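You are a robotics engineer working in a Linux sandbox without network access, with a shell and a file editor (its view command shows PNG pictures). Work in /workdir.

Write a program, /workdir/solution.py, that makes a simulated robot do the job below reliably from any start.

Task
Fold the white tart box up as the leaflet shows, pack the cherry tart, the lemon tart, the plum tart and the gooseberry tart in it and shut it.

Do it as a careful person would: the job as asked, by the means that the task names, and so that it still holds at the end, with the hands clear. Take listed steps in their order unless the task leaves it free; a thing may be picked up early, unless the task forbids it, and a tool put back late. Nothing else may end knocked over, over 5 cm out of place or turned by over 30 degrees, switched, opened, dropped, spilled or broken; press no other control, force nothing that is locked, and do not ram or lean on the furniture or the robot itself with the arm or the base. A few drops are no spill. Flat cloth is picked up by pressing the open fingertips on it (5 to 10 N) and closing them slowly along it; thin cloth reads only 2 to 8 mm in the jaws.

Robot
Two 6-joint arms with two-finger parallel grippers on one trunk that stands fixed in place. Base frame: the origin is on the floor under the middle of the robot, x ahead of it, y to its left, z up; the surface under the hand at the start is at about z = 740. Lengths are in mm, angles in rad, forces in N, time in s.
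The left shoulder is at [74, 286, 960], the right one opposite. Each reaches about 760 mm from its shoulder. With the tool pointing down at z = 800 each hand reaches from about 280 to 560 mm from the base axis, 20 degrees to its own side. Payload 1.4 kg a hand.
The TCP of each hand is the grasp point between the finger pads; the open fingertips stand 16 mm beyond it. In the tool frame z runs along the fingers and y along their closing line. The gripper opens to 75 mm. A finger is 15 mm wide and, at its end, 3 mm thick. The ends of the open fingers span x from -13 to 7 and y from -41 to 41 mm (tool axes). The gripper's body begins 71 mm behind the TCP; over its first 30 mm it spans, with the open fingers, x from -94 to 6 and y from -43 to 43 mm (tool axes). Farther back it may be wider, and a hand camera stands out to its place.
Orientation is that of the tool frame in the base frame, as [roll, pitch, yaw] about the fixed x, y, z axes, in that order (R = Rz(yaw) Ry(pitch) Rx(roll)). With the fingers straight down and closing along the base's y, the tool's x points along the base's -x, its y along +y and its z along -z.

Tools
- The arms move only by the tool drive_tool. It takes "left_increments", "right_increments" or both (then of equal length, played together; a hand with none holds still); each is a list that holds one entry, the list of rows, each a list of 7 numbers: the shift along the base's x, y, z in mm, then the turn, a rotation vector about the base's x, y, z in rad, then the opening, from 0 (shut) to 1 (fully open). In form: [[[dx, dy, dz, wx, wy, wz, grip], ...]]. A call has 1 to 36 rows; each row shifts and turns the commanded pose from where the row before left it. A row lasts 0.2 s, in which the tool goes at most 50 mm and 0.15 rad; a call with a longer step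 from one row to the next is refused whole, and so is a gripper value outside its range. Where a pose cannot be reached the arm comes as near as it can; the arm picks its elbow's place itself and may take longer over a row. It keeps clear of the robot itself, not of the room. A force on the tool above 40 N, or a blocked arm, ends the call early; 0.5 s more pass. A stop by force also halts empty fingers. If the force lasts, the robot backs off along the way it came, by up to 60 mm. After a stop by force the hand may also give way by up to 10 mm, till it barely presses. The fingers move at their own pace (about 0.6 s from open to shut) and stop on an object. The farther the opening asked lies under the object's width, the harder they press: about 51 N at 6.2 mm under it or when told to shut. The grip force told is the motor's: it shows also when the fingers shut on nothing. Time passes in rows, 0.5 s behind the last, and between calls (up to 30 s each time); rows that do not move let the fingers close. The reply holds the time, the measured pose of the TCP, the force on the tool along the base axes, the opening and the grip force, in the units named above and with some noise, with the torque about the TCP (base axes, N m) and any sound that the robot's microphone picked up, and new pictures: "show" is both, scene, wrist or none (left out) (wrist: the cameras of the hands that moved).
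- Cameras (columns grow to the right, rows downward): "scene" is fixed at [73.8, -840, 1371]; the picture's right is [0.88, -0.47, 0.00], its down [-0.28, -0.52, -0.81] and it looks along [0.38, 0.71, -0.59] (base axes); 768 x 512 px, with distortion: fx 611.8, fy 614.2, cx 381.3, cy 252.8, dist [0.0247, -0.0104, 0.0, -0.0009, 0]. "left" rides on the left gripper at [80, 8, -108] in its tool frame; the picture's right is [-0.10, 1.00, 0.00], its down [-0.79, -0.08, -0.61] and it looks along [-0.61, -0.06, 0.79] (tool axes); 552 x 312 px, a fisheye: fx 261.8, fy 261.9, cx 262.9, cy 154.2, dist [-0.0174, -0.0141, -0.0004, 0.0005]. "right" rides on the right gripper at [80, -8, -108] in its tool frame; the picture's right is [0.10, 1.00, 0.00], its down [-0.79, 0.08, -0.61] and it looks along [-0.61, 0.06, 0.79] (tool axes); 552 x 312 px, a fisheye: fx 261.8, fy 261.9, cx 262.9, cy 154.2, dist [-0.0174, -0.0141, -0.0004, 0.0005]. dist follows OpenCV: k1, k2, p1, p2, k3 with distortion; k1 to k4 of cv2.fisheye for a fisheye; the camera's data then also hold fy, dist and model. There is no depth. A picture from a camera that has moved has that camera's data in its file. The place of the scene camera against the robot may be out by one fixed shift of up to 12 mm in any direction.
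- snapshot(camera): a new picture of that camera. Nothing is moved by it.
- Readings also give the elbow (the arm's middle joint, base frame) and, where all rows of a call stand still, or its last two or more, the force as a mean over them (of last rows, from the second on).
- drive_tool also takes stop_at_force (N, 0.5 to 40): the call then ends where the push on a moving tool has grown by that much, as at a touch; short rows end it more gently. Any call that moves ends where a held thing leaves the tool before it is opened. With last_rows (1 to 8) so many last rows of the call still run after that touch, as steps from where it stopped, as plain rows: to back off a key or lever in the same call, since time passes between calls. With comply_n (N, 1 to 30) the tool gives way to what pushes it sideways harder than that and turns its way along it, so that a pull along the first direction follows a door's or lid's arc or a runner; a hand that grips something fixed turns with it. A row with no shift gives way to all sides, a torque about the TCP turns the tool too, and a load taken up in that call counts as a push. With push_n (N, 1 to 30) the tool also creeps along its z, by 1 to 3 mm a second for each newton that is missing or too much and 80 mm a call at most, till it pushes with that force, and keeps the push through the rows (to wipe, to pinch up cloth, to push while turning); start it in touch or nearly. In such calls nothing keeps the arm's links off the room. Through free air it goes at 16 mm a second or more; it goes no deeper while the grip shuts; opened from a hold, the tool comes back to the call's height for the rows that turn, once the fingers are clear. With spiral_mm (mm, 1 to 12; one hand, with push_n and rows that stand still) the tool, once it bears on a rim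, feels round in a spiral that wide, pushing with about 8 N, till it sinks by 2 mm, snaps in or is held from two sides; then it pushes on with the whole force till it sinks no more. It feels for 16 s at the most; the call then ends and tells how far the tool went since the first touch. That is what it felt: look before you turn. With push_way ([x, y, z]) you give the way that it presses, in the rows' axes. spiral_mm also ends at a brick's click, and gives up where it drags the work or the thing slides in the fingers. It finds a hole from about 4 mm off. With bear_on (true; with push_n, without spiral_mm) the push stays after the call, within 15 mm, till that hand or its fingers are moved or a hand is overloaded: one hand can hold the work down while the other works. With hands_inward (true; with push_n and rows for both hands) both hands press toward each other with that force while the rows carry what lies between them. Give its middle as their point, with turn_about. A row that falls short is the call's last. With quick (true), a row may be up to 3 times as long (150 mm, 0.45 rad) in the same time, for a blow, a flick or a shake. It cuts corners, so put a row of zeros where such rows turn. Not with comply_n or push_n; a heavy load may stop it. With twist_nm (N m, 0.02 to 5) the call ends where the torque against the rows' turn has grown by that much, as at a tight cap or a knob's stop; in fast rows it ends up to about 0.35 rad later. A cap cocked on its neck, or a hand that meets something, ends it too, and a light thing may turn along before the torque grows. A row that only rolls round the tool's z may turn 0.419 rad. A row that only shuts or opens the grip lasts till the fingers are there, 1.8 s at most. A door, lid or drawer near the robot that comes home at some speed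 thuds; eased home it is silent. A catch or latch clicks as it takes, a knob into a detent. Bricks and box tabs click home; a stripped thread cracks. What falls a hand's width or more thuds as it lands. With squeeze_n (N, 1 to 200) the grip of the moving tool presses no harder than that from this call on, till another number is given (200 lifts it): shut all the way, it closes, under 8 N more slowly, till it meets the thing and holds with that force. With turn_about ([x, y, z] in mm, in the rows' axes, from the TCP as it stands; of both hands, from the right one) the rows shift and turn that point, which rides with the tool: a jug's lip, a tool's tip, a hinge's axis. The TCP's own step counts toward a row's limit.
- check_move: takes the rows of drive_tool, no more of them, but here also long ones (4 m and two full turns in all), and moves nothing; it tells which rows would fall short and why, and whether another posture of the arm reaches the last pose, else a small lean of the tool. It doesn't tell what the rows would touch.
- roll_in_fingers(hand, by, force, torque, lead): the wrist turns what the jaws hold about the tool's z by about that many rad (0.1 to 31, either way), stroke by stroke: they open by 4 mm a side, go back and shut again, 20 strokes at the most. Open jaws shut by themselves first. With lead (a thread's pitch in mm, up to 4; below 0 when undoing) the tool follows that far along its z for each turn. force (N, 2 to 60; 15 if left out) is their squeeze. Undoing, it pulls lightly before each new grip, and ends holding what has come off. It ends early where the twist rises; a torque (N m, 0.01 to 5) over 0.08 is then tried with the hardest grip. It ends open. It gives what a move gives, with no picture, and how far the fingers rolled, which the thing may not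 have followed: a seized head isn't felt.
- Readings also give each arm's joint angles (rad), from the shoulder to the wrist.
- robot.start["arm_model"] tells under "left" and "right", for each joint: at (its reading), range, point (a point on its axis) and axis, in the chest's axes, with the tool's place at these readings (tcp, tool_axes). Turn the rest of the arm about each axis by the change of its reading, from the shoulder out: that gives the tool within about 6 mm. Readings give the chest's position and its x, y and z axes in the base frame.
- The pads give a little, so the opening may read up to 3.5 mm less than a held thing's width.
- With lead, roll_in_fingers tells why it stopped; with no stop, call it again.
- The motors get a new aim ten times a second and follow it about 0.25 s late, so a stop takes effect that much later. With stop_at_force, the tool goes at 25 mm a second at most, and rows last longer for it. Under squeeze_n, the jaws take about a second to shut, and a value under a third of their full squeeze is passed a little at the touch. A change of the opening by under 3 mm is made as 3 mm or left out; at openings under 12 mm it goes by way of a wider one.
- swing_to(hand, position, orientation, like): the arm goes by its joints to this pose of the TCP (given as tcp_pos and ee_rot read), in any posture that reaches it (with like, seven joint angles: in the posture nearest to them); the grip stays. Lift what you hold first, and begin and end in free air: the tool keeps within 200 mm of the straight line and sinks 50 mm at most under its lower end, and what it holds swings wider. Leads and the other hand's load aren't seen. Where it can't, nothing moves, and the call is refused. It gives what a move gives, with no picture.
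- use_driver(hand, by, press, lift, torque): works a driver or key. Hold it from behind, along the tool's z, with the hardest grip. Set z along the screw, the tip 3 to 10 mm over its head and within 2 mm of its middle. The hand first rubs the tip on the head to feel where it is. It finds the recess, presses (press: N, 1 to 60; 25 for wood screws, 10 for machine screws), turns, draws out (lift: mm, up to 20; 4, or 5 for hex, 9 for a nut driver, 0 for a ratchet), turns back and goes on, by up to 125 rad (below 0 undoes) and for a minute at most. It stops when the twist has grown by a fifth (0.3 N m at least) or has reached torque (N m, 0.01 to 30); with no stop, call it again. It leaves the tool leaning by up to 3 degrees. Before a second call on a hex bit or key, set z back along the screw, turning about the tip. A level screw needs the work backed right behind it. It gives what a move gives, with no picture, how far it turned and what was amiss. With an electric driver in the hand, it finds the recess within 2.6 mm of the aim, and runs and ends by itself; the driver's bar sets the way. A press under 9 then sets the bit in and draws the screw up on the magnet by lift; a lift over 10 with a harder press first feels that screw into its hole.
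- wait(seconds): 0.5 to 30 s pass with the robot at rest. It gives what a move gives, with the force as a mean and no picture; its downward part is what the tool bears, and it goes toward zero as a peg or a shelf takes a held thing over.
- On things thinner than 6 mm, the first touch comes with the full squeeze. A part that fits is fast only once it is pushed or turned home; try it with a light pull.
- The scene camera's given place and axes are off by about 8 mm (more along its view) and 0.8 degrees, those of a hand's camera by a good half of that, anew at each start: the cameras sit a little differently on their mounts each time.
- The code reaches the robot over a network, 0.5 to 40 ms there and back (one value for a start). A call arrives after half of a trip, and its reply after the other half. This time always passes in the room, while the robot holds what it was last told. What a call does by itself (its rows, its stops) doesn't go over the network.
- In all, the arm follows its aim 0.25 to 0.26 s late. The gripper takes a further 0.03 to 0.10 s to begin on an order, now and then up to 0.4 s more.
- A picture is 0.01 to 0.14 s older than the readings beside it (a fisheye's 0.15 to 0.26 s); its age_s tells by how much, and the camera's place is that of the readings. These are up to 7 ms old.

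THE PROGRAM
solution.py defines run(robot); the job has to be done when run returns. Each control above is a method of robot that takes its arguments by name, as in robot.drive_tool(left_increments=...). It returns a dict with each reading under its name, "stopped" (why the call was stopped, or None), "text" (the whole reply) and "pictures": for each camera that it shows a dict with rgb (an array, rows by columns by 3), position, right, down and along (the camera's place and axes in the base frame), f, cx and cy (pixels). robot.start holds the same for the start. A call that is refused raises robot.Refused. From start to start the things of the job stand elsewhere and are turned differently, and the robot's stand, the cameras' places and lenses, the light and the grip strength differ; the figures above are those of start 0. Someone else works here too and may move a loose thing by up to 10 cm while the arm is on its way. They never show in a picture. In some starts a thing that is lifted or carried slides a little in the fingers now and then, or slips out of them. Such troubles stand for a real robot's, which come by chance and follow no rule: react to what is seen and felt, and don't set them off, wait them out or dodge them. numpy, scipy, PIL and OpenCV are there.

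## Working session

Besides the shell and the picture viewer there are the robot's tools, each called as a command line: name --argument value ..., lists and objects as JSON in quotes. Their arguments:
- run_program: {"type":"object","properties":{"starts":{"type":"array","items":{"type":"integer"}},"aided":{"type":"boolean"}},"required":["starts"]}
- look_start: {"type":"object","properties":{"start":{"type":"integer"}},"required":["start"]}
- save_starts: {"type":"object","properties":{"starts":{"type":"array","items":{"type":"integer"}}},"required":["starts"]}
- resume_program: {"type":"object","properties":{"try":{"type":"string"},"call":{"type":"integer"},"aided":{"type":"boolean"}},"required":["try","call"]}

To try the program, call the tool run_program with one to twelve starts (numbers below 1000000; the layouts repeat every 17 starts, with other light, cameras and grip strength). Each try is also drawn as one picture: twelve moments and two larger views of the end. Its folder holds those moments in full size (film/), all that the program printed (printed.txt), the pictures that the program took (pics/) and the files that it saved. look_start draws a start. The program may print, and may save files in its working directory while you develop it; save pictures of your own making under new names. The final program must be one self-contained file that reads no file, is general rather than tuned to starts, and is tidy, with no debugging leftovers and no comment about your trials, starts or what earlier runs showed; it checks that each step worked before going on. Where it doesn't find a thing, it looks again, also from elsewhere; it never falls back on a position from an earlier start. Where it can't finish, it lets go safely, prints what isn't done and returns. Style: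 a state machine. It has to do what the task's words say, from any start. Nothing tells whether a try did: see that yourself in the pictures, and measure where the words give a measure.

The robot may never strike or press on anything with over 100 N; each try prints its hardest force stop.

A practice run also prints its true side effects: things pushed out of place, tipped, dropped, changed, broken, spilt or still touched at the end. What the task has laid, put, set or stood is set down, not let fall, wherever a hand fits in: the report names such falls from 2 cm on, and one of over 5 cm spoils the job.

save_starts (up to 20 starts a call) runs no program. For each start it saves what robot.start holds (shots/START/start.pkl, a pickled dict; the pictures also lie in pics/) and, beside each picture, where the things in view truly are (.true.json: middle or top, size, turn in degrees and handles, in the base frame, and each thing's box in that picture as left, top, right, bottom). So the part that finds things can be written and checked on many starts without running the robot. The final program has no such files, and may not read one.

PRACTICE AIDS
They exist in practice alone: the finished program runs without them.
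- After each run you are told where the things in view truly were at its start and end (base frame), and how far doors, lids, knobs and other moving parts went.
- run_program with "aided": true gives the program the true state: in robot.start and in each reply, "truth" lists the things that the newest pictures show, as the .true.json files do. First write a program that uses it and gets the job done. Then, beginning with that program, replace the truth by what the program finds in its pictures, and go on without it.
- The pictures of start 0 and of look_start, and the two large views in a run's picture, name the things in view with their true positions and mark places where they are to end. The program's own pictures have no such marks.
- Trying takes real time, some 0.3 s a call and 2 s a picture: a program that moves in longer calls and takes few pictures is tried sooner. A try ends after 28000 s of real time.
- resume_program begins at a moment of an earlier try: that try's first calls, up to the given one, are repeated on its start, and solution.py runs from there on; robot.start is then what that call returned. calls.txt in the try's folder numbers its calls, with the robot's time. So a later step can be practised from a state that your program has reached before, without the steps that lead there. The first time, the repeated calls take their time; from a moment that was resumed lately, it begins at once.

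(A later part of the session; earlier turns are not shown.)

```bash
cd /workdir/w; cat src/d_plan.py
```

```text
# ---------------------------------------------------------------- ways of working the card

SIDES = ('far side', 'near side')
EARS = ('far back ear', 'far front ear', 'near back ear', 'near front ear')
WINGS = ('far wing', 'near wing')
BEND_TO = {'side': 149, 'rim': 161, 'wing': 157, 'flap': 114}


def rest_angle(bent):
    """Where a crease comes to rest after it has been bent this far."""
    return max(0.0, 0.55 * bent - 5)


def fold_steps(length, inside, start, most, end):
    """Fold angle, roll and opening while the outer finger turns a panel over, the inner one standing `inside`."""
    height, roll, stuck, steps = length * sin(start), 0.0, True, []
    for angle in np.arange(start, end, 2.0):
        edge = vec(inside + length * cos(angle), length * sin(angle))
        on_face = np.degrees(np.arctan2(27 * sin(angle) + 1.5, inside + 27 * cos(angle)))
        if angle - roll < 90:
            stuck = stuck and np.hypot(*edge) > height + 5 and angle - roll <= 60
            if stuck:
                wanted = np.degrees(np.arctan2(edge[1], edge[0]) - np.arcsin(height / np.hypot(*edge)))
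                if wanted > most and angle - roll < 50:
                    break
                stuck = wanted <= most
                roll = min(wanted, most)
            else:
                roll = min(most, max(roll, min(roll + 1.5, on_face)))
            width = edge @ vec(cos(roll), sin(roll))
        else:
            roll = min(roll + 1.5, most, on_face)
            width = inside * sin(angle) / sin(angle - roll)
            if inside * sin(roll) / sin(angle - roll) < 14 or edge @ vec(cos(roll), sin(roll)) < 4:
                break
        steps.append((angle, roll, width + 1.5 * sin(min(angle, 90))))
    return steps


def reach_and_bend(box, name):
    """How far a panel reaches from its crease and how far it is bent; the rim counts with the inner wall."""
    names = ['rim', 'inner'] if name == 'rim' else [name]
    return sum(PANELS[n].length for n in names) - 3 * (name == 'rim'), sum(box[n] for n in names)


class Bite:
    """One hand across a crease: the inner finger pins the card down, the outer one turns the panel over."""

    def __init__(self, box, name, hand, along, flip, pitch, most):
        self.name, self.hand, self.variant = name, hand, (hand, along, flip, pitch, most)
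        panel, (length, start) = PANELS[name], reach_and_bend(box, name)
        self.touched = [p.name for p in FOLDS if panel.index in p.chain] + [n for n in PANELS if 'ear' in n and name == 'rim']
        start = np.clip(start, 0, 80)
        flat, self.attempt = start < 7, (name, hand, along, flip, pitch, start // 7)
        out, axis = box.R @ panel.out, box.R @ panel.axis
        crease = box.at(panel.hinge * np.abs(panel.out) + along * np.abs(panel.axis) + Z * CARD)
        R = box.R @ ori(flip + 90 * abs(panel.out[0]), pitch)
        corner = 7 if pitch > 0 else -10
        if flat:
            R = turn(Z, 10 * np.sign(corner * np.cross(out, R[:, 0])[2])) @ R
        sense = np.sign(out @ R[:, 1])
        inside = min(OPEN - 4 - length * cos(start), length + 9)
        end = BEND_TO[name.split()[-1]]
        steps = fold_steps(length, inside, start, min(most, 24) if flat and name != 'rim' else most, end)
        self.reached = steps[-1][0]
        pinning, self.squeeze, lead = (25, 17, 12) if flat else (19, 10, 8) if start < 50 else (14, 14, 3)

        def way(roll, width, asked, press=0.0, lift=0.0, share=1.0, aside=0.0):
            pin = Way(crease - (inside + 1.5 - aside) * out + lift * Z, turn(axis, roll) @ R, asked,
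                      -press * Z - press * np.clip(0.22 - roll / 120, 0, 0.22) * out,
                      vec(corner, -sense * (width / 2 + 1.5), 16))
            return by_point(pin, pin.point * (1, 2 * share - 1, 1))

        dip, aside = -4.0 if flat else -1.0, 10 * sin(start)
        self.hover = way(0, OPEN, OPEN, lift=max(45, length * sin(start) + 20), aside=aside)
        self.near = way(dip, OPEN, OPEN, lift=11, aside=aside)
        self.land = [way(dip, OPEN, OPEN, lift=5), way(dip, OPEN, OPEN, 5, share=0.6),
                     way(dip, OPEN, OPEN, pinning, share=0.85)]
        asked, marks = OPEN, steps[:1]
        for step in steps:
            if abs(step[1] - marks[-1][1]) > 3.5 or marks[-1][2] - step[2] > 3.5 or step is steps[-1]:
                marks.append(step)
        self.work = [way(dip * part, steps[0][2], steps[0][2] - min(less, lead), pinning, share=0.85) for part, less in (
            (1, 4), (0.95, 4), (0.9, 4), (0.8, 8), (0.65, 8), (0.5, 12), (0.35, 12), (0.2, 12))[::1 if flat else 3]]
        for angle, roll, width in marks:
            wanted = width - np.interp(angle - roll, (25, 80), (lead, 1))
            if wanted < asked - 3:
                asked = wanted
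            self.work.append(way(roll, width, asked, pinning))
        self.axis, self.out, self.crease, self.sense, self.corner = axis, out, crease, sense, corner
        if inside > length + 4 and end > 160:
            self.reached, grip = 180, inside - 29
            self.work += [way(12, grip + 1, grip, 12, share=0.6), way(6, grip, grip, 16, share=0.3),
                          way(2, grip, grip, 18, share=0.15), way(1, grip, grip, 18, share=0.15)]
            marks = [(0, 17, 64), (0, 23, grip + 14), (0, 23, grip + 4), (0, 16, grip - 4), (0, 6, grip - 8)]
        else:
            marks = marks[::-3][::-1]
        self.leave = [way(roll, min(OPEN, width + 8), min(OPEN, width + 8), 12) for _, roll, width in marks[::-1]]
        self.leave += [way(0, OPEN, OPEN, 8), way(0, OPEN, OPEN, lift=5), way(0, OPEN, OPEN, lift=15, aside=aside),
                       way(0, OPEN, OPEN, lift=72, aside=aside)]

    def ways(self):
        return [self.hover, self.near, self.land[-1]] + self.work[::-3] + self.leave[::2]


def bites(box, names):
    along = {'side': (0, -30, 30, -60, 60), 'wing': (-232, -208, -258), 'flap': (0, -40, 40), 'rim': (0, -10, 10)}
    pitches = lambda name: (-5, 5) if reach_and_bend(box, name)[1] < 7 else (-5, 5, -20, 20)
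    for most in (38, 33, 29, 22):
        yield [Bite(box, name, *variant, most) for name in names
               for variant in itertools.product(HANDS, along[name.split()[-1]], (0, 180), pitches(name))]


class Hold:
    """Shut fingers press the carton down."""
    touched = ()

    def __init__(self, box, hand, v, yaw, pitch, roll, force=12):
        self.hand, self.variant = hand, (hand, v, yaw, pitch, roll, force)
        R = box.R @ turn(X, roll) @ ori(yaw, pitch)
        way = lambda lift, press=0: Way(box.at(0, v, CARD + lift), R, 0, -press * Z, vec(7 if pitch > 0 else -3, 0, 16))
        self.hover, self.near = way(75), way(10)
        self.take, self.leave = [way(0, 4), way(0, force)], [way(0), self.near, self.hover]

    def ways(self):
        return [self.hover, self.take[-1]]


def holds(box, hand, places, force=12):
    side = 1 if hand == 'left' else -1
    return [Hold(box, hand, v, side * yaw, pitch, -side * roll, force)
            for v, yaw, pitch, roll in itertools.product(places, (-70, -35, 0, 35), (5, 20), (0, 15, 28))]


class Carry:
    """The jaws take a side wall by its upper edge and slide the whole carton to another place."""

    def __init__(self, box, goal, name, hand, along, flip, pitch):
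        self.hand, self.variant = hand, (name, hand, along, flip, pitch)
        side = PANELS[name]
        self.touched = tuple(PANELS)

        def way(share, opening, out=0.0, stand=max(box[name], 80)):
            twin = box.moved(share * (goal - box.origin), -share * box.yaw)
            at, R = twin.placed(name, (114 + out) * side.out + along * Y, {name: stand})
            return Way(at, R @ turn(side.axis, -90) @ ori(90 + flip, pitch), opening, point=np.zeros(3))

        self.hover, self.near = way(0, OPEN, 70, box[name]), way(0, 30, 0, box[name])
        self.take = [self.near._replace(opening=0)] * 6
        self.work = [way(share, 0) for share in np.linspace(0, 1, 5)]
        self.leave = [way(1, 30)] * 3 + [way(1, 30, 45), way(1, OPEN, 70)]

    def ways(self):
        return [self.hover, self.near] + self.work + self.leave[-1:]


def carries(box, goal):
    sides = [name for name in SIDES if box[name] > 45]
    for places in ((15,), (-15, 45)):
        yield [Carry(box, goal, *variant) for variant in itertools.product(sides, HANDS, places, (0, 180), (-15, 0, 15, 30))]


class Brace:
    """The jaws take a side wall, stand it upright and press the carton down by it."""

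    def __init__(self, box, name, hand, along, pitch):
        self.hand, self.variant = hand, (name, hand, along, pitch)
        side = PANELS[name]
        self.touched = (name,)

        def way(stand, opening, out=0.0, press=0.0):
            at, R = box.placed(name, (110 + out) * side.out + along * Y, {name: stand})
            return Way(at, R @ turn(side.axis, -90) @ ori(90, pitch), opening, -press * Z, np.zeros(3))

        self.hover, self.near = way(box[name], OPEN, 70), way(box[name], 30)
        self.take = [self.near._replace(opening=0)] * 6 + [way(88, 0, 0, 4), way(92, 0, 0, 15)]
        self.ease = way(88, 0, 0, 15)
        self.leave = [way(85, 0)] + [way(85, 30)] * 3 + [way(85, 30, 45), way(85, OPEN, 70)]

    def ways(self):
        return [self.hover, self.near, self.take[-1], self.leave[-1]]


def braces(box, names, hand):
    return [Brace(box, name, hand, along, pitch) for name in names for along in (-15, -30) for pitch in (42, 50)]


class EarTwist:
    """The jaws take an ear by its upper edge and turn it about its crease."""

    def __init__(self, box, name, hand, flip, lean, upright, ahead):
        self.name, self.hand, self.variant = name, hand, (hand, flip, lean, upright, ahead)
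        ear = PANELS[name]
        side = FOLDS[ear.parent - 1]
        self.touched = (name, side.name)
        down = -cos(lean) * side.out - sin(lean) * ear.out
        axes = np.array([np.cross(flip * Z, down), flip * Z, down]).T

        def way(angle, opening, lift=0.0, lead=0.0, stand=upright):
            at = box.placed(name, 132 * side.out + ear.hinge * Y + 33 * ear.out, {name: angle, side.name: stand})[0]
            R = box.placed(name, ear.hinge, {name: angle + lead, side.name: stand})[1] @ axes
            return Way(at + lift * Z, R, opening, point=vec(-4, 0, 0))

        first, stand = np.clip(box[name], 0, 90), box[side.name]
        self.hover, self.near = (way(first, OPEN, 60, ahead, stand), way(first, 36, 0, ahead, stand))
        self.take = [way(first + ahead / 2, 0, 0, ahead / 2, stand)] * 6
        self.work = [way(angle, 0) for angle in np.linspace(first + ahead + 8, 152, 14)]
        self.leave = [way(angle, 0) for angle in (135, 120, 105, 90)] + [way(88, 30)] * 3 + [way(88, 30, 40),
                                                                                        way(88, OPEN, 60)]

    def ways(self):
        return [self.hover, self.near] + self.work[::-3] + self.leave[-1:]


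def ear_twists(box, name):
    for ahead in (0, 18, 32):
        yield [EarTwist(box, name, *variant, ahead)
               for variant in itertools.product(HANDS, (1, -1), (0, 14, -14, 26), (78, 87))]


class Lift:
    """The jaws take a panel that stands up, and by it raise the wall that it hangs on."""

    def __init__(self, box, wall, name, hand, along, pitch, pivot, high):
        self.hand, self.variant = hand, (name, hand, along, pitch, pivot, high)
        self.touched = [p.name for p in FOLDS if INDEX[wall] in p.chain]
        panel, first, bent = PANELS[name], box[wall], box[name]
        least, weight = (42, 4.5) if wall == 'front' else (85, 1.8)

        def way(raised, bent, opening, out=0.0, pull=0.0):
            spot = along * np.abs(panel.axis) + panel.hinge * np.abs(panel.out) + (panel.length - 20 + out) * panel.out
            at, R = box.placed(name, spot, {wall: raised, name: bent})
            normal = box.placed(wall, spot, {wall: raised})[1][:, 2]
            R = R @ turn(panel.axis, -90) @ ori(90 * abs(panel.out[0]), pitch + pivot * raised / high)
            return Way(at, R, opening, pull * normal, np.zeros(3))

        self.rest, last = rest_angle(high), min(bent, 1.45 * least + 5)
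        self.hover, self.near = way(first, bent, OPEN, 65), way(first, bent, 34)
        self.take = [way(first, bent, 0)] * 6
        self.work = [way(first + (high - first) * k, bent + (least - bent) * k, 0, pull=weight * min(1, 3 * k))
                     for k in np.linspace(0, 1, 8)[1:]]
        self.leave = [way(raised, (last + least) / 2, 0) for raised in ((high + self.rest) / 2, self.rest - 5)]
        self.leave += [way(self.rest - 5, last, opening, out) for opening, out in [(34, 0)] * 3 + [(34, 45), (OPEN, 65)]]

    def ways(self):
        return [self.hover, self.near] + self.work[::-3] + self.leave[-1:]


def lifts(box, wall):
    if wall == 'front':
        yield [Lift(box, wall, 'inner', 'left', u, pitch, 0, 62) for u in (0, -14, 14) for pitch in (5, 18, -10)]
    else:
        for high in (80, 66, 54):
            yield [Lift(box, wall, name, 'right', -232, pitch, end - pitch, high)
                   for name in ('near wing', 'far wing') for pitch in (5, 20) for end in (35, 52)]


class WallRoll:
    """One finger pushes the front wall upright, the other rolls the inner wall over the ears.

    The jaws then hold both walls together while the palm presses the tabs down into their slots.
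    """
    touched = ('front', 'rim', 'inner', 'near front ear', 'far front ear', 'near side', 'far side')

    def __init__(self, box, hand, u, pitch):
        self.hand, self.variant = hand, (hand, u, pitch)
        crease = PANELS['front'].hinge[1]

        def way(inward, z, opening, lean, push=(0, 0), pitch=pitch):
            tip = vec(7 if pitch > 0 else -10, -(opening / 2 + 1.5), 16)
            return Way(box.at(u, crease - inward, z), box.R @ turn(X, -lean) @ ori(0, pitch), opening,
                       box.R @ vec(0, -push[0], push[1]), tip)

        def behind(front, lean, push):
            return way(46.5 * cos(lean) - 48 * cos(front) - 2, 46.5 * sin(lean) + 48 * sin(front), 45, lean, push)

        front, tilt = box['front'], box['front'] + box['rim'] + box['inner'] - 90
        over = lambda a, off=42: way(off * sin(a) - 58 * cos(front), off * cos(a) + 1.5 + 58 * sin(front), 45, 42)
        self.hover, self.near = over(tilt - 14, 95)._replace(opening=OPEN), over(tilt - 22)
        self.stand = [over(a) for a in np.linspace(tilt, 45, 3)]
        self.stand += [behind(a, np.interp(a, (60, 88), (42, 33)), np.interp(a, (front, 65), (0, 4.5)) * vec(sin(a), cos(a)))
                       for a in np.linspace(front + 8, 88, 5)]
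        self.stand += [way(39, 58, 43, 18, (3.5, -5))]
        self.roll = [way(38, 49, 41, 12, (3, -10)), way(33, 40, 35, 10, (2, -14)), way(27, 32, 28, 6, (1, -14)),
                     way(18, 26, 19, 2, (0, -8))]
        self.pinch = [way(9.5, 24, 9.5, 0, (0, -4))._replace(opening=0)] * 8
        tilted = by_point(way(9.5, 30, 9.5, 0, pitch=-28)._replace(opening=0), PALM)
        press = lambda force, opening: Way(tilted.at * (1, 1, 0) + (TABLE + 55) * Z, tilted.R, opening, -force * Z, PALM)
        self.tilt = [tilted, press(10, 0), press(21, 0)]
        self.press = 3 * [press(*step) for step in ((27, 0), (28, 9.6), (30, 13), (30, 0), (6, 0))]
        self.leave = [tilted._replace(opening=opening) for opening in (13, 30, 30)]
        self.leave += [way(20, 72, 31, 0, pitch=-15), way(42, 110, OPEN, 0)]
        if tilt > 42:
            low = behind(front - 14, 42, (0, 0))
            self.near, self.stand[:3] = low._replace(at=low.at - 25 * low.R[:, 2]), [low]
            self.hover = low._replace(at=low.at - 60 * low.R[:, 2] + 25 * Z, opening=OPEN)
        if front > 80:
            self.hover, self.near, self.stand, self.roll = self.leave[-1], self.leave[-2], [], []

    def ways(self):
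        return [self.hover, self.near] + self.stand[::2] + self.roll[::2] + self.pinch[:1] + self.press[2:3] + self.leave[-2:]


def wall_rolls(box):
    yield [WallRoll(box, 'left', -50, pitch) for pitch in (-5, 5, -15)]


class Stop:
    """Two fingertips stand against the front wall, so that the carton cannot slide away."""
    touched = ('front', 'rim', 'inner', 'near front ear', 'far front ear')

    def __init__(self, box, hand, yaw, pitch, roll):
        self.hand, self.variant = hand, (hand, yaw, pitch, roll)
        R = box.R @ turn(Y, roll) @ ori(yaw, pitch)
        way = lambda v, z: Way(box.at(0, v, z), R, 50, point=vec(7 if pitch < 0 else -13, 0, 16))
        self.hover, self.near, self.press = way(118, 95)._replace(opening=OPEN), way(104, 38), way(90, 38)
        self.leave = [self.near, way(150, 60), way(160, 130)]

    def ways(self):
        return [self.hover, self.press, self.leave[-1]]


def stops(box, hand):
    return [Stop(box, hand, yaw, pitch, roll) for yaw, pitch in ((90, -25), (90, -35), (-90, 50)) for roll in (0, -8)]


class LidPush:
    """A fingertip pushes the lid from behind: first to stand the back wall up, later to bring the lid over.

    For that the jaws are open, and the rear finger ends against the back wall.
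    """
    touched = ('back', 'lid', 'flap', 'near wing', 'far wing')

    def __init__(self, box, shutting, hand, pitch):
        self.hand, self.variant = hand, (hand, pitch)
        opening = OPEN * shutting

        def way(back, lid, along, lean, off=0.0, push=0.0):
            at, R = box.placed('lid', vec(0, -135.8 - along, -1.5 - off), {'back': back, 'lid': lid})
            return Way(at, box.R @ turn(X, lean) @ ori(0, pitch), opening, push * R[:, 2], vec(0, opening / 2 + 2, 16))

        back, lid = box['back'], box['lid']
        if shutting:
            self.hover, self.near = way(back, lid, 175, 40, 45), way(back, lid, 100, 45, 25)
            self.work = [way(back + (90 - back) * k, max(lid, 28 * k), 90 - 36 * k, 45 - 3 * k, 8 - 8 * k, 2 * k)
                         for k in np.linspace(0, 1, 5)]
            self.work += [way(*step, 0, 2.5) for step in ((90, 42, 55, 42), (90, 52, 60, 40), (89, 59, 63, 39))
                          if step[1] > lid]
            self.home = way(88, 65, 67, 39.5, 0, 2)
            self.leave = [self.home._replace(at=self.home.at + box.R @ vec(0, -25, up), force=0 * Z) for up in (15, 90)]
        else:
            self.near = way(back, lid, 178, 35, 25)
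            self.hover = self.near._replace(at=self.near.at + box.R @ vec(0, -15, 70))
            self.work = [way(back + 4, lid, 152, 35, 14)] + [
                way(a, lid + 15 * k, 150 - 35 * k, 35, 14 - 14 * k, 1.5)
                for a, k in zip(np.linspace(back + 14, 88, 5), np.linspace(0, 1, 5))]
            self.home = way(91, 34, 85, 30, 0, 3)
            self.leave = [way(90, 25, 100, 33), way(70, 20, 125, 38), way(42, 15, 150, 42, 10), way(42, 15, 200, 35, 30)]

    def ways(self):
        return [self.hover, self.near] + self.work[::2] + [self.home, self.leave[-1]]


def lid_pushes(box, shutting):
    yield [LidPush(box, shutting, 'right', pitch) for pitch in (5, 20, -10)]


class Tuck:
    """One finger brings the lid down while the other bends the flap in behind the front wall."""
    touched = tuple(PANELS)

    def __init__(self, box, hand, pitch):
        self.hand, self.variant = hand, (hand, pitch)
        flap = min(box['flap'], 85)

        def way(lid, flap, lever, down=0.0, inward=0.0, off=0.0):
            folds = {'back': 88, 'lid': lid, 'flap': flap}
            upper = box.placed('lid', vec(0, -271, -1.5 - off), folds)[0]
            lower = box.placed('flap', vec(0, -298.8 - lever, -1.5 - off), folds)[0]
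            _, v, z = (upper - lower) @ box.R
            R = box.R @ turn(X, -np.degrees(np.arctan2(z, -v))) @ ori(0, pitch)
            return Way((upper + lower) / 2, R, min(np.hypot(v, z), OPEN), box.R @ vec(0, -inward, -down),
                       vec(7 if pitch > 0 else -10, 0, 16))

        self.near = way(62, flap, 44, off=10)._replace(opening=OPEN)
        self.hover = self.near._replace(at=self.near.at + box.R @ vec(0, 10, 30))
        self.work = [way(68, flap + 3, 37, 1), way(69, (flap + 110) / 2, 33, 1.5, 1.5), way(70, 110, 28, 1.5, 3.5),
                     way(76, 108, 26, 2, 3.5), way(80, 102, 25, 3, 3)]
        last = way(80, 92, 25, off=3)
        self.leave = [last._replace(at=last.at + box.R @ vec(0, v, z)) for v, z in ((0, 0), (6, 12), (20, 60))]

    def ways(self):
        return [self.hover] + self.work[::2] + self.leave[-1:]


def tucks(box):
    yield [Tuck(box, 'left', pitch) for pitch in (5, 18, -10)]


class LidPress:
    """Shut fingertips press the lid home."""
    touched = tuple(PANELS)

    def __init__(self, box, hand, yaw, pitch):
        self.hand, self.variant = hand, (hand, yaw, pitch)
        way = lambda z, press=0: Way(box.at(0, 55, z), box.R @ ori(yaw, pitch), 0, -press * Z, vec(7, 0, 16))
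        self.hover, self.near = way(150)._replace(opening=OPEN), way(90)
        self.work = [way(72, 3), way(62, 4), way(55, 4)]
        self.leave = [way(56), way(75), way(110), self.hover]

    def ways(self):
        return [self.hover, self.work[-1]]


def lid_presses(box):
    yield [LidPress(box, 'left', yaw, pitch) for yaw in (0, -35) for pitch in (5, 20)]


GRIP = vec(-3, 0, 0)
SLOTS = [vec(u, v, CARD) for v in (-38, 26) for u in (33, -33)]


class Grasp:
    """The jaws stand on both sides of a tart's rim, to take it or to set it down."""
    touched = ()

    def __init__(self, foot, name, hand, yaw, pitch, opening, grip=GRIP):
        self.foot, self.tart, self.hand, self.variant = foot, name, hand, (name, hand, yaw, pitch, opening)
        R = ori(yaw, pitch)
        way = lambda up, back=0: Way(foot + (TART_HEIGHT + up) * Z - back * R[:, 2], R, opening, point=grip)
        boxed = opening < OPEN
        self.hover, self.near, self.down = way(50 + 20 * boxed, 50), way(36 + 32 * boxed), way(0)

    def ways(self):
        return [self.hover, self.near, blend(self.near, self.down, 0.7), self.down]


class Route:
    """A hand that holds a tart swings from corner to corner."""
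    touched = ()

    def __init__(self, arm, corners):
        self.arm, self.hand, self.corners = arm, arm.name, corners

    def ways(self):
        joints = [self.arm.solve(way)[0] for way in self.corners]
        return [Way(*self.arm.forward(q)[:2], OPEN, point=np.zeros(3))
                for a, b in itertools.pairwise(joints) for q in np.linspace(a, b, 9)]


def grasps(foot, name, arm, pitch, opening, headings=(0, -25, 25, -50, 50, -90, 90)):
    """Grasps whose heading is told from the line between the arm's root and the tart."""
    x, y, _ = foot - arm.root
    return [Grasp(foot, name, arm.name, np.degrees(np.arctan2(y, x)) + heading, pitch, opening) for heading in headings]


def boxed_grasps(box, foot, name, arm, pitch):
    return [Grasp(foot, name, arm.name, box.yaw + yaw + more, pitch, 64) for yaw in (45, -45, 135, -135)
            for more in (0, -15, 15)]
```

```bash
cd /workdir/w; cat src/e_job.py
```

```text
# ---------------------------------------------------------------- planning and looking

def gap(a, b):
    """The least distance between the hulls of the two arms, each in several postures."""
    return (cdist(a.reshape(-1, 3), b.reshape(-1, 3))
            - np.tile(HULL_RADIUS, len(a))[:, None] - np.tile(HULL_RADIUS, len(b))).min()


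def beyond(*parts):
    return np.linalg.norm(np.maximum(parts, 0), axis=0)


TRAVEL_HEIGHTS, CARRY_HEIGHT = (110, 165, 220, 275), 85
CARTON_LOOKOUTS = ((400, 190), (340, 230), (440, 170))
TABLE_LOOKOUTS = ((350, 200, -10, -20), (260, 300, 0, -20), (450, 380, 0, 20), (400, 230, -10, 0),
                  (350, 420, 15, -20), (480, 250, 0, 30), (380, 300, -25, 10))


class Worker(Rig):
    """Chooses among plans, travels between them, and looks for the carton and the tarts."""

    def __init__(self, robot):
        super().__init__(robot)
        self.carton_seen = False
        self.cramped = False
        self.unmoved = False
        self.rounds = 0

    def clearance(self, arm, hulls, touched=(), tart=None):
        """The least distance from an arm in these postures to its shoulder, the leaflet, the tarts and the carton."""
        x, y, z = np.moveaxis(hulls, -1, 0)
        gaps = [self.table.from_leaflet(hulls) + 15,
                beyond(np.hypot(x - arm.root[0], y - arm.root[1]) - 62, 860 - z) + 99 * (HULL_LINK > 0),
                z - TABLE + 99 * (HULL[:, 5] != 0) + 8]
        gaps += [beyond(np.hypot(x - foot[0], y - foot[1]) - TART_RADIUS, z - foot[2] - TART_HEIGHT) + 6
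                 for name, foot in self.table.feet().items() if name != tart]
        return min((np.array(gaps) - HULL_RADIUS).min(), self.box.gap(hulls, touched))

    def room(self, plan):
        """The least margin, roughly in mm, that a plan keeps to the arm's limits and to what is around."""
        arm, least, hulls, told = self.arms[plan.hand], 40, [], []
        for way in plan.ways():
            q, torque, room = arm.solve(way)
            pins = way.force[2] < -4 and way.at[2] < TABLE + 15
            least = min(least, room, way.at[0] - self.table.edge - 3 if pins else room)
            if least < 0:
                return least
            hulls.append(arm.hull(q, way.opening))
            told += [arm.hull(arm.told(q, torque), way.opening)] if torque.any() else []
        plan.hulls = np.array(hulls + told)
        trunk = beyond(plan.hulls[..., 0] - 170, np.abs(plan.hulls[..., 2] - 825) - 40) - HULL_RADIUS
        return min(least, trunk.min(), self.clearance(arm, np.array(hulls), plan.touched, getattr(plan, 'tart', None)))

    def ranked(self, plans):
        return sorted((x for x in ((self.room(p), p) for p in plans) if x[0] > 0), key=lambda x: -x[0])

    def accept(self, options, enough):
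        """The best option of the first group that has one with room enough, or else the best of all."""
        most, best = 0, None
        for group in options:
            most, best = max([(most, best)] + list(group), key=lambda x: x[0])
            if most > enough:
                break
        if not best:
            self.cramped = True
            raise Upset
        return best

    def choose(self, groups, enough=12):
        return self.accept((self.ranked(group) for group in groups), enough)

    def choose_pair(self, helpers, groups, enough=12):
        """Plans for a helping hand and a working hand that leave room for each other."""
        helping = functools.cache(lambda hand: self.ranked(helpers(hand)))
        return self.accept(([(min(room, spare, gap(helper.hulls, plan.hulls)), (helper, plan))
                             for room, plan in self.ranked(group)[:6] for spare, helper in helping(other(plan.hand))]
                            for group in groups), enough)

    def above(self, hand, way, height):
        """The way point lifted to a height, and drawn back as far as the arm needs for that."""
        way = way._replace(at=way.at + Z * max(0, TABLE + height - way.at[2]), force=np.zeros(3))
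        inward = unit((self.arms[hand].root - way.at) * (1, 1, 0))
        for back, lean in sorted(itertools.product(range(0, 130, 10), range(0, 41, 4)), key=lambda x: x[0] + 3 * x[1]):
            drawn = way._replace(at=way.at + back * inward, R=turn(np.cross(Z, inward), lean) @ way.R)
            if self.arms[hand].solve(drawn)[2] > 6:
                return drawn
        return way

    def passage(self, hand, start, goal):
        """The two ends of a swing that is high enough to clear the carton."""
        arm, options = self.arms[hand], []
        for height in TRAVEL_HEIGHTS:
            ends = [self.above(hand, way, height) for way in (start, goal)]
            hulls = [arm.hull(q, OPEN) for q in np.linspace(*(arm.solve(way)[0] for way in ends), 14)]
            options.append((self.box.gap(np.array(hulls), ()), ends))
            if options[-1][0] > 32:
                break
        return max(options, key=lambda x: x[0])[1]

    def go(self, goals):
        now = {h: self.arms[h].here(goals[h].point) for h in goals}
        if any(np.linalg.norm(now[h].at - g.at) > 45 or np.linalg.norm(rotvec(now[h].R @ g.R.T)) > 0.5
               for h, g in goals.items()):
            ends = {h: self.passage(h, now[h], g) for h, g in goals.items()}
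            self.follow({h: [ends[h][0]] for h in goals})
            self.swing({h: ends[h][1] for h in goals})
        self.follow({h: [g, g] for h, g in goals.items()})

    def carry(self, hand, goal):
        """Takes a tart along low over the table, round the lid's far side if the lid is in the way."""
        arm, start = self.arms[hand], self.arms[hand].here(goal.point)
        beside = lambda u, v, yaw: start._replace(at=self.box.at(u, v, 0), R=turn(Z, yaw) @ start.R)
        detours = ([beside(u, -250, yaw), beside(u, v, yaw)]
                   for u, v, yaw in itertools.product((175, 200, 225), (-90, -20), range(-90, 121, 30)))
        for group in ([[]], detours):
            routes = (Route(arm, [self.above(hand, way, CARRY_HEIGHT) for way in (start, *vias, goal)]) for vias in group)
            room, route = (self.ranked(routes) or [(0, None)])[0]
            if room > 12:
                self.follow({hand: route.corners[:1]})
                all(self.swing({hand: way}) for way in route.corners[1:])
                break
        self.go({hand: goal})

    def park(self, *hands):
        goals = {h: Way(vec(290, 400 * arm.side, 960), ori(0, 10), OPEN) for h, arm in self.arms.items()
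                 if h in hands and (arm.tcp[2] < 950 or arm.tcp[1] * arm.side < 350)}
        if goals:
            self.go(goals)

    def withdraw(self):
        """Lifts the hands off whatever they are at."""
        self.follow({h: [self.above(h, arm.here(), 110)] for h, arm in self.arms.items()}, squeeze_n=self.squeeze())

    def squeeze(self):
        return TART_SQUEEZE if any(arm.holding for arm in self.arms.values()) else 200

    def back_off(self, goals):
        """Takes hands that were stopped into free air, and finds out where their commands stand."""
        self.swing(goals)
        self.settle(goals)

    def lookout(self, hand, x, y, yaw, pitch):
        arm = self.arms[hand]
        for height in (200, 250, 300):
            way = self.above(hand, Way(vec(x, y, TABLE), ori(yaw * arm.side, pitch), OPEN), height)
            if self.box.gap(arm.hull(arm.solve(way)[0], OPEN)[None], ()) > 60:
                break
        return way

    def look(self, hand):
        """Takes a picture and finds the carton in it; upsets the step if it is not about where it was thought to be."""
        box, view = self.box, self.view(hand)
        before = copy.copy(box)
        if not box.see_carton(hand, view, FAIR_FIT if self.unmoved else GOOD_FIT):
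            box.search({hand: view}, 70, 16)
            if not box.see_carton(hand, view):
                box.origin, box.R = before.origin, before.R
                self.carton_seen = False
        if not self.carton_seen or np.linalg.norm(box.origin - before.origin) > 30 or abs(box.yaw - before.yaw) > 10:
            raise Upset
        return view

    def survey(self, reach, twist):
        """Finds the carton anew, from high up and with both cameras."""
        box = self.box
        for x, y in CARTON_LOOKOUTS:
            self.go({h: self.lookout(h, x, box.at(0, -60, 0)[1] + y * a.side, -10, 0) for h, a in self.arms.items()})
            views, before = {h: self.view(h) for h in HANDS}, copy.copy(box)
            box.search(views, reach, twist)
            self.carton_seen = any([box.see_carton(h, views[h]) for h in HANDS])
            if self.carton_seen:
                self.unmoved = np.linalg.norm(box.origin - before.origin) < 8 and abs(box.yaw - before.yaw) < 3
                return self.park(*HANDS)
            box.origin, box.R = before.origin, before.R
        raise Trouble('the carton is not to be seen')

    def find_tarts(self, chart=False):
        """Looks over the table from more and more places, until all tarts that are not packed have been seen."""
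        table, best = self.table, {}
        wanted = [name for name in FILLINGS if name not in self.table.packed]
        aside, self.rounds = (0, 1, -1)[self.rounds % 3], self.rounds + 1
        for count, (x, y, yaw, pitch) in enumerate(TABLE_LOOKOUTS):
            self.go({h: self.lookout(h, x, (y + 45 * abs(aside)) * a.side, yaw + 20 * aside, pitch)
                     for h, a in self.arms.items()})
            for hand in HANDS:
                view = self.view(hand)
                if chart:
                    table.chart(hand, view)
                for name in wanted:
                    foot, score = table.match(hand, view, name, vec(480, 0, TABLE), 620)
                    if score > best.get(name, (0.4,))[0]:
                        best[name] = score, foot
            if count >= 3 * chart and len(best) == len(wanted) and min(score for score, _ in best.values()) > 0.65:
                break
        table.tarts = {name: foot for name, (_, foot) in best.items()}
        self.park(*HANDS)

    def spot_tart(self, hand, name):
        """Finds a tart near its known place in a new picture; gives how far it was from there."""
        table, view = self.table, self.view(hand)
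        before = table.tarts.pop(name)
        foot, score = table.match(hand, view, name, before, 130)
        shift = np.linalg.norm(foot - before)
        if score < (0.15 if shift < 25 else 0.4):
            raise Upset
        table.tarts[name] = foot
        return shift

    def in_carton(self, foot):
        return np.abs((foot - self.box.origin) @ self.box.R)[:2].max() < 75

    def count_packed(self, hand, view):
        """Notes which tarts stand in their slots, and where the others in the carton are.

        They may stand farther from their slots once no more room is needed for another.
        """
        box, table, spots = self.box, self.table, {}
        for name in FILLINGS:
            foot, score = table.match(hand, view, name, box.at(0, 0, CARD), 75)
            if score > 0.28 and self.in_carton(foot):
                table.packed.pop(name, None)
                table.tarts[name], spots[name] = foot, (foot - box.origin) @ box.R
        for name, spot in spots.items():
            if cdist([spot], SLOTS).min() < (12 if len(spots) == len(FILLINGS) else 9):
                table.packed[name] = spot
                del table.tarts[name]
```

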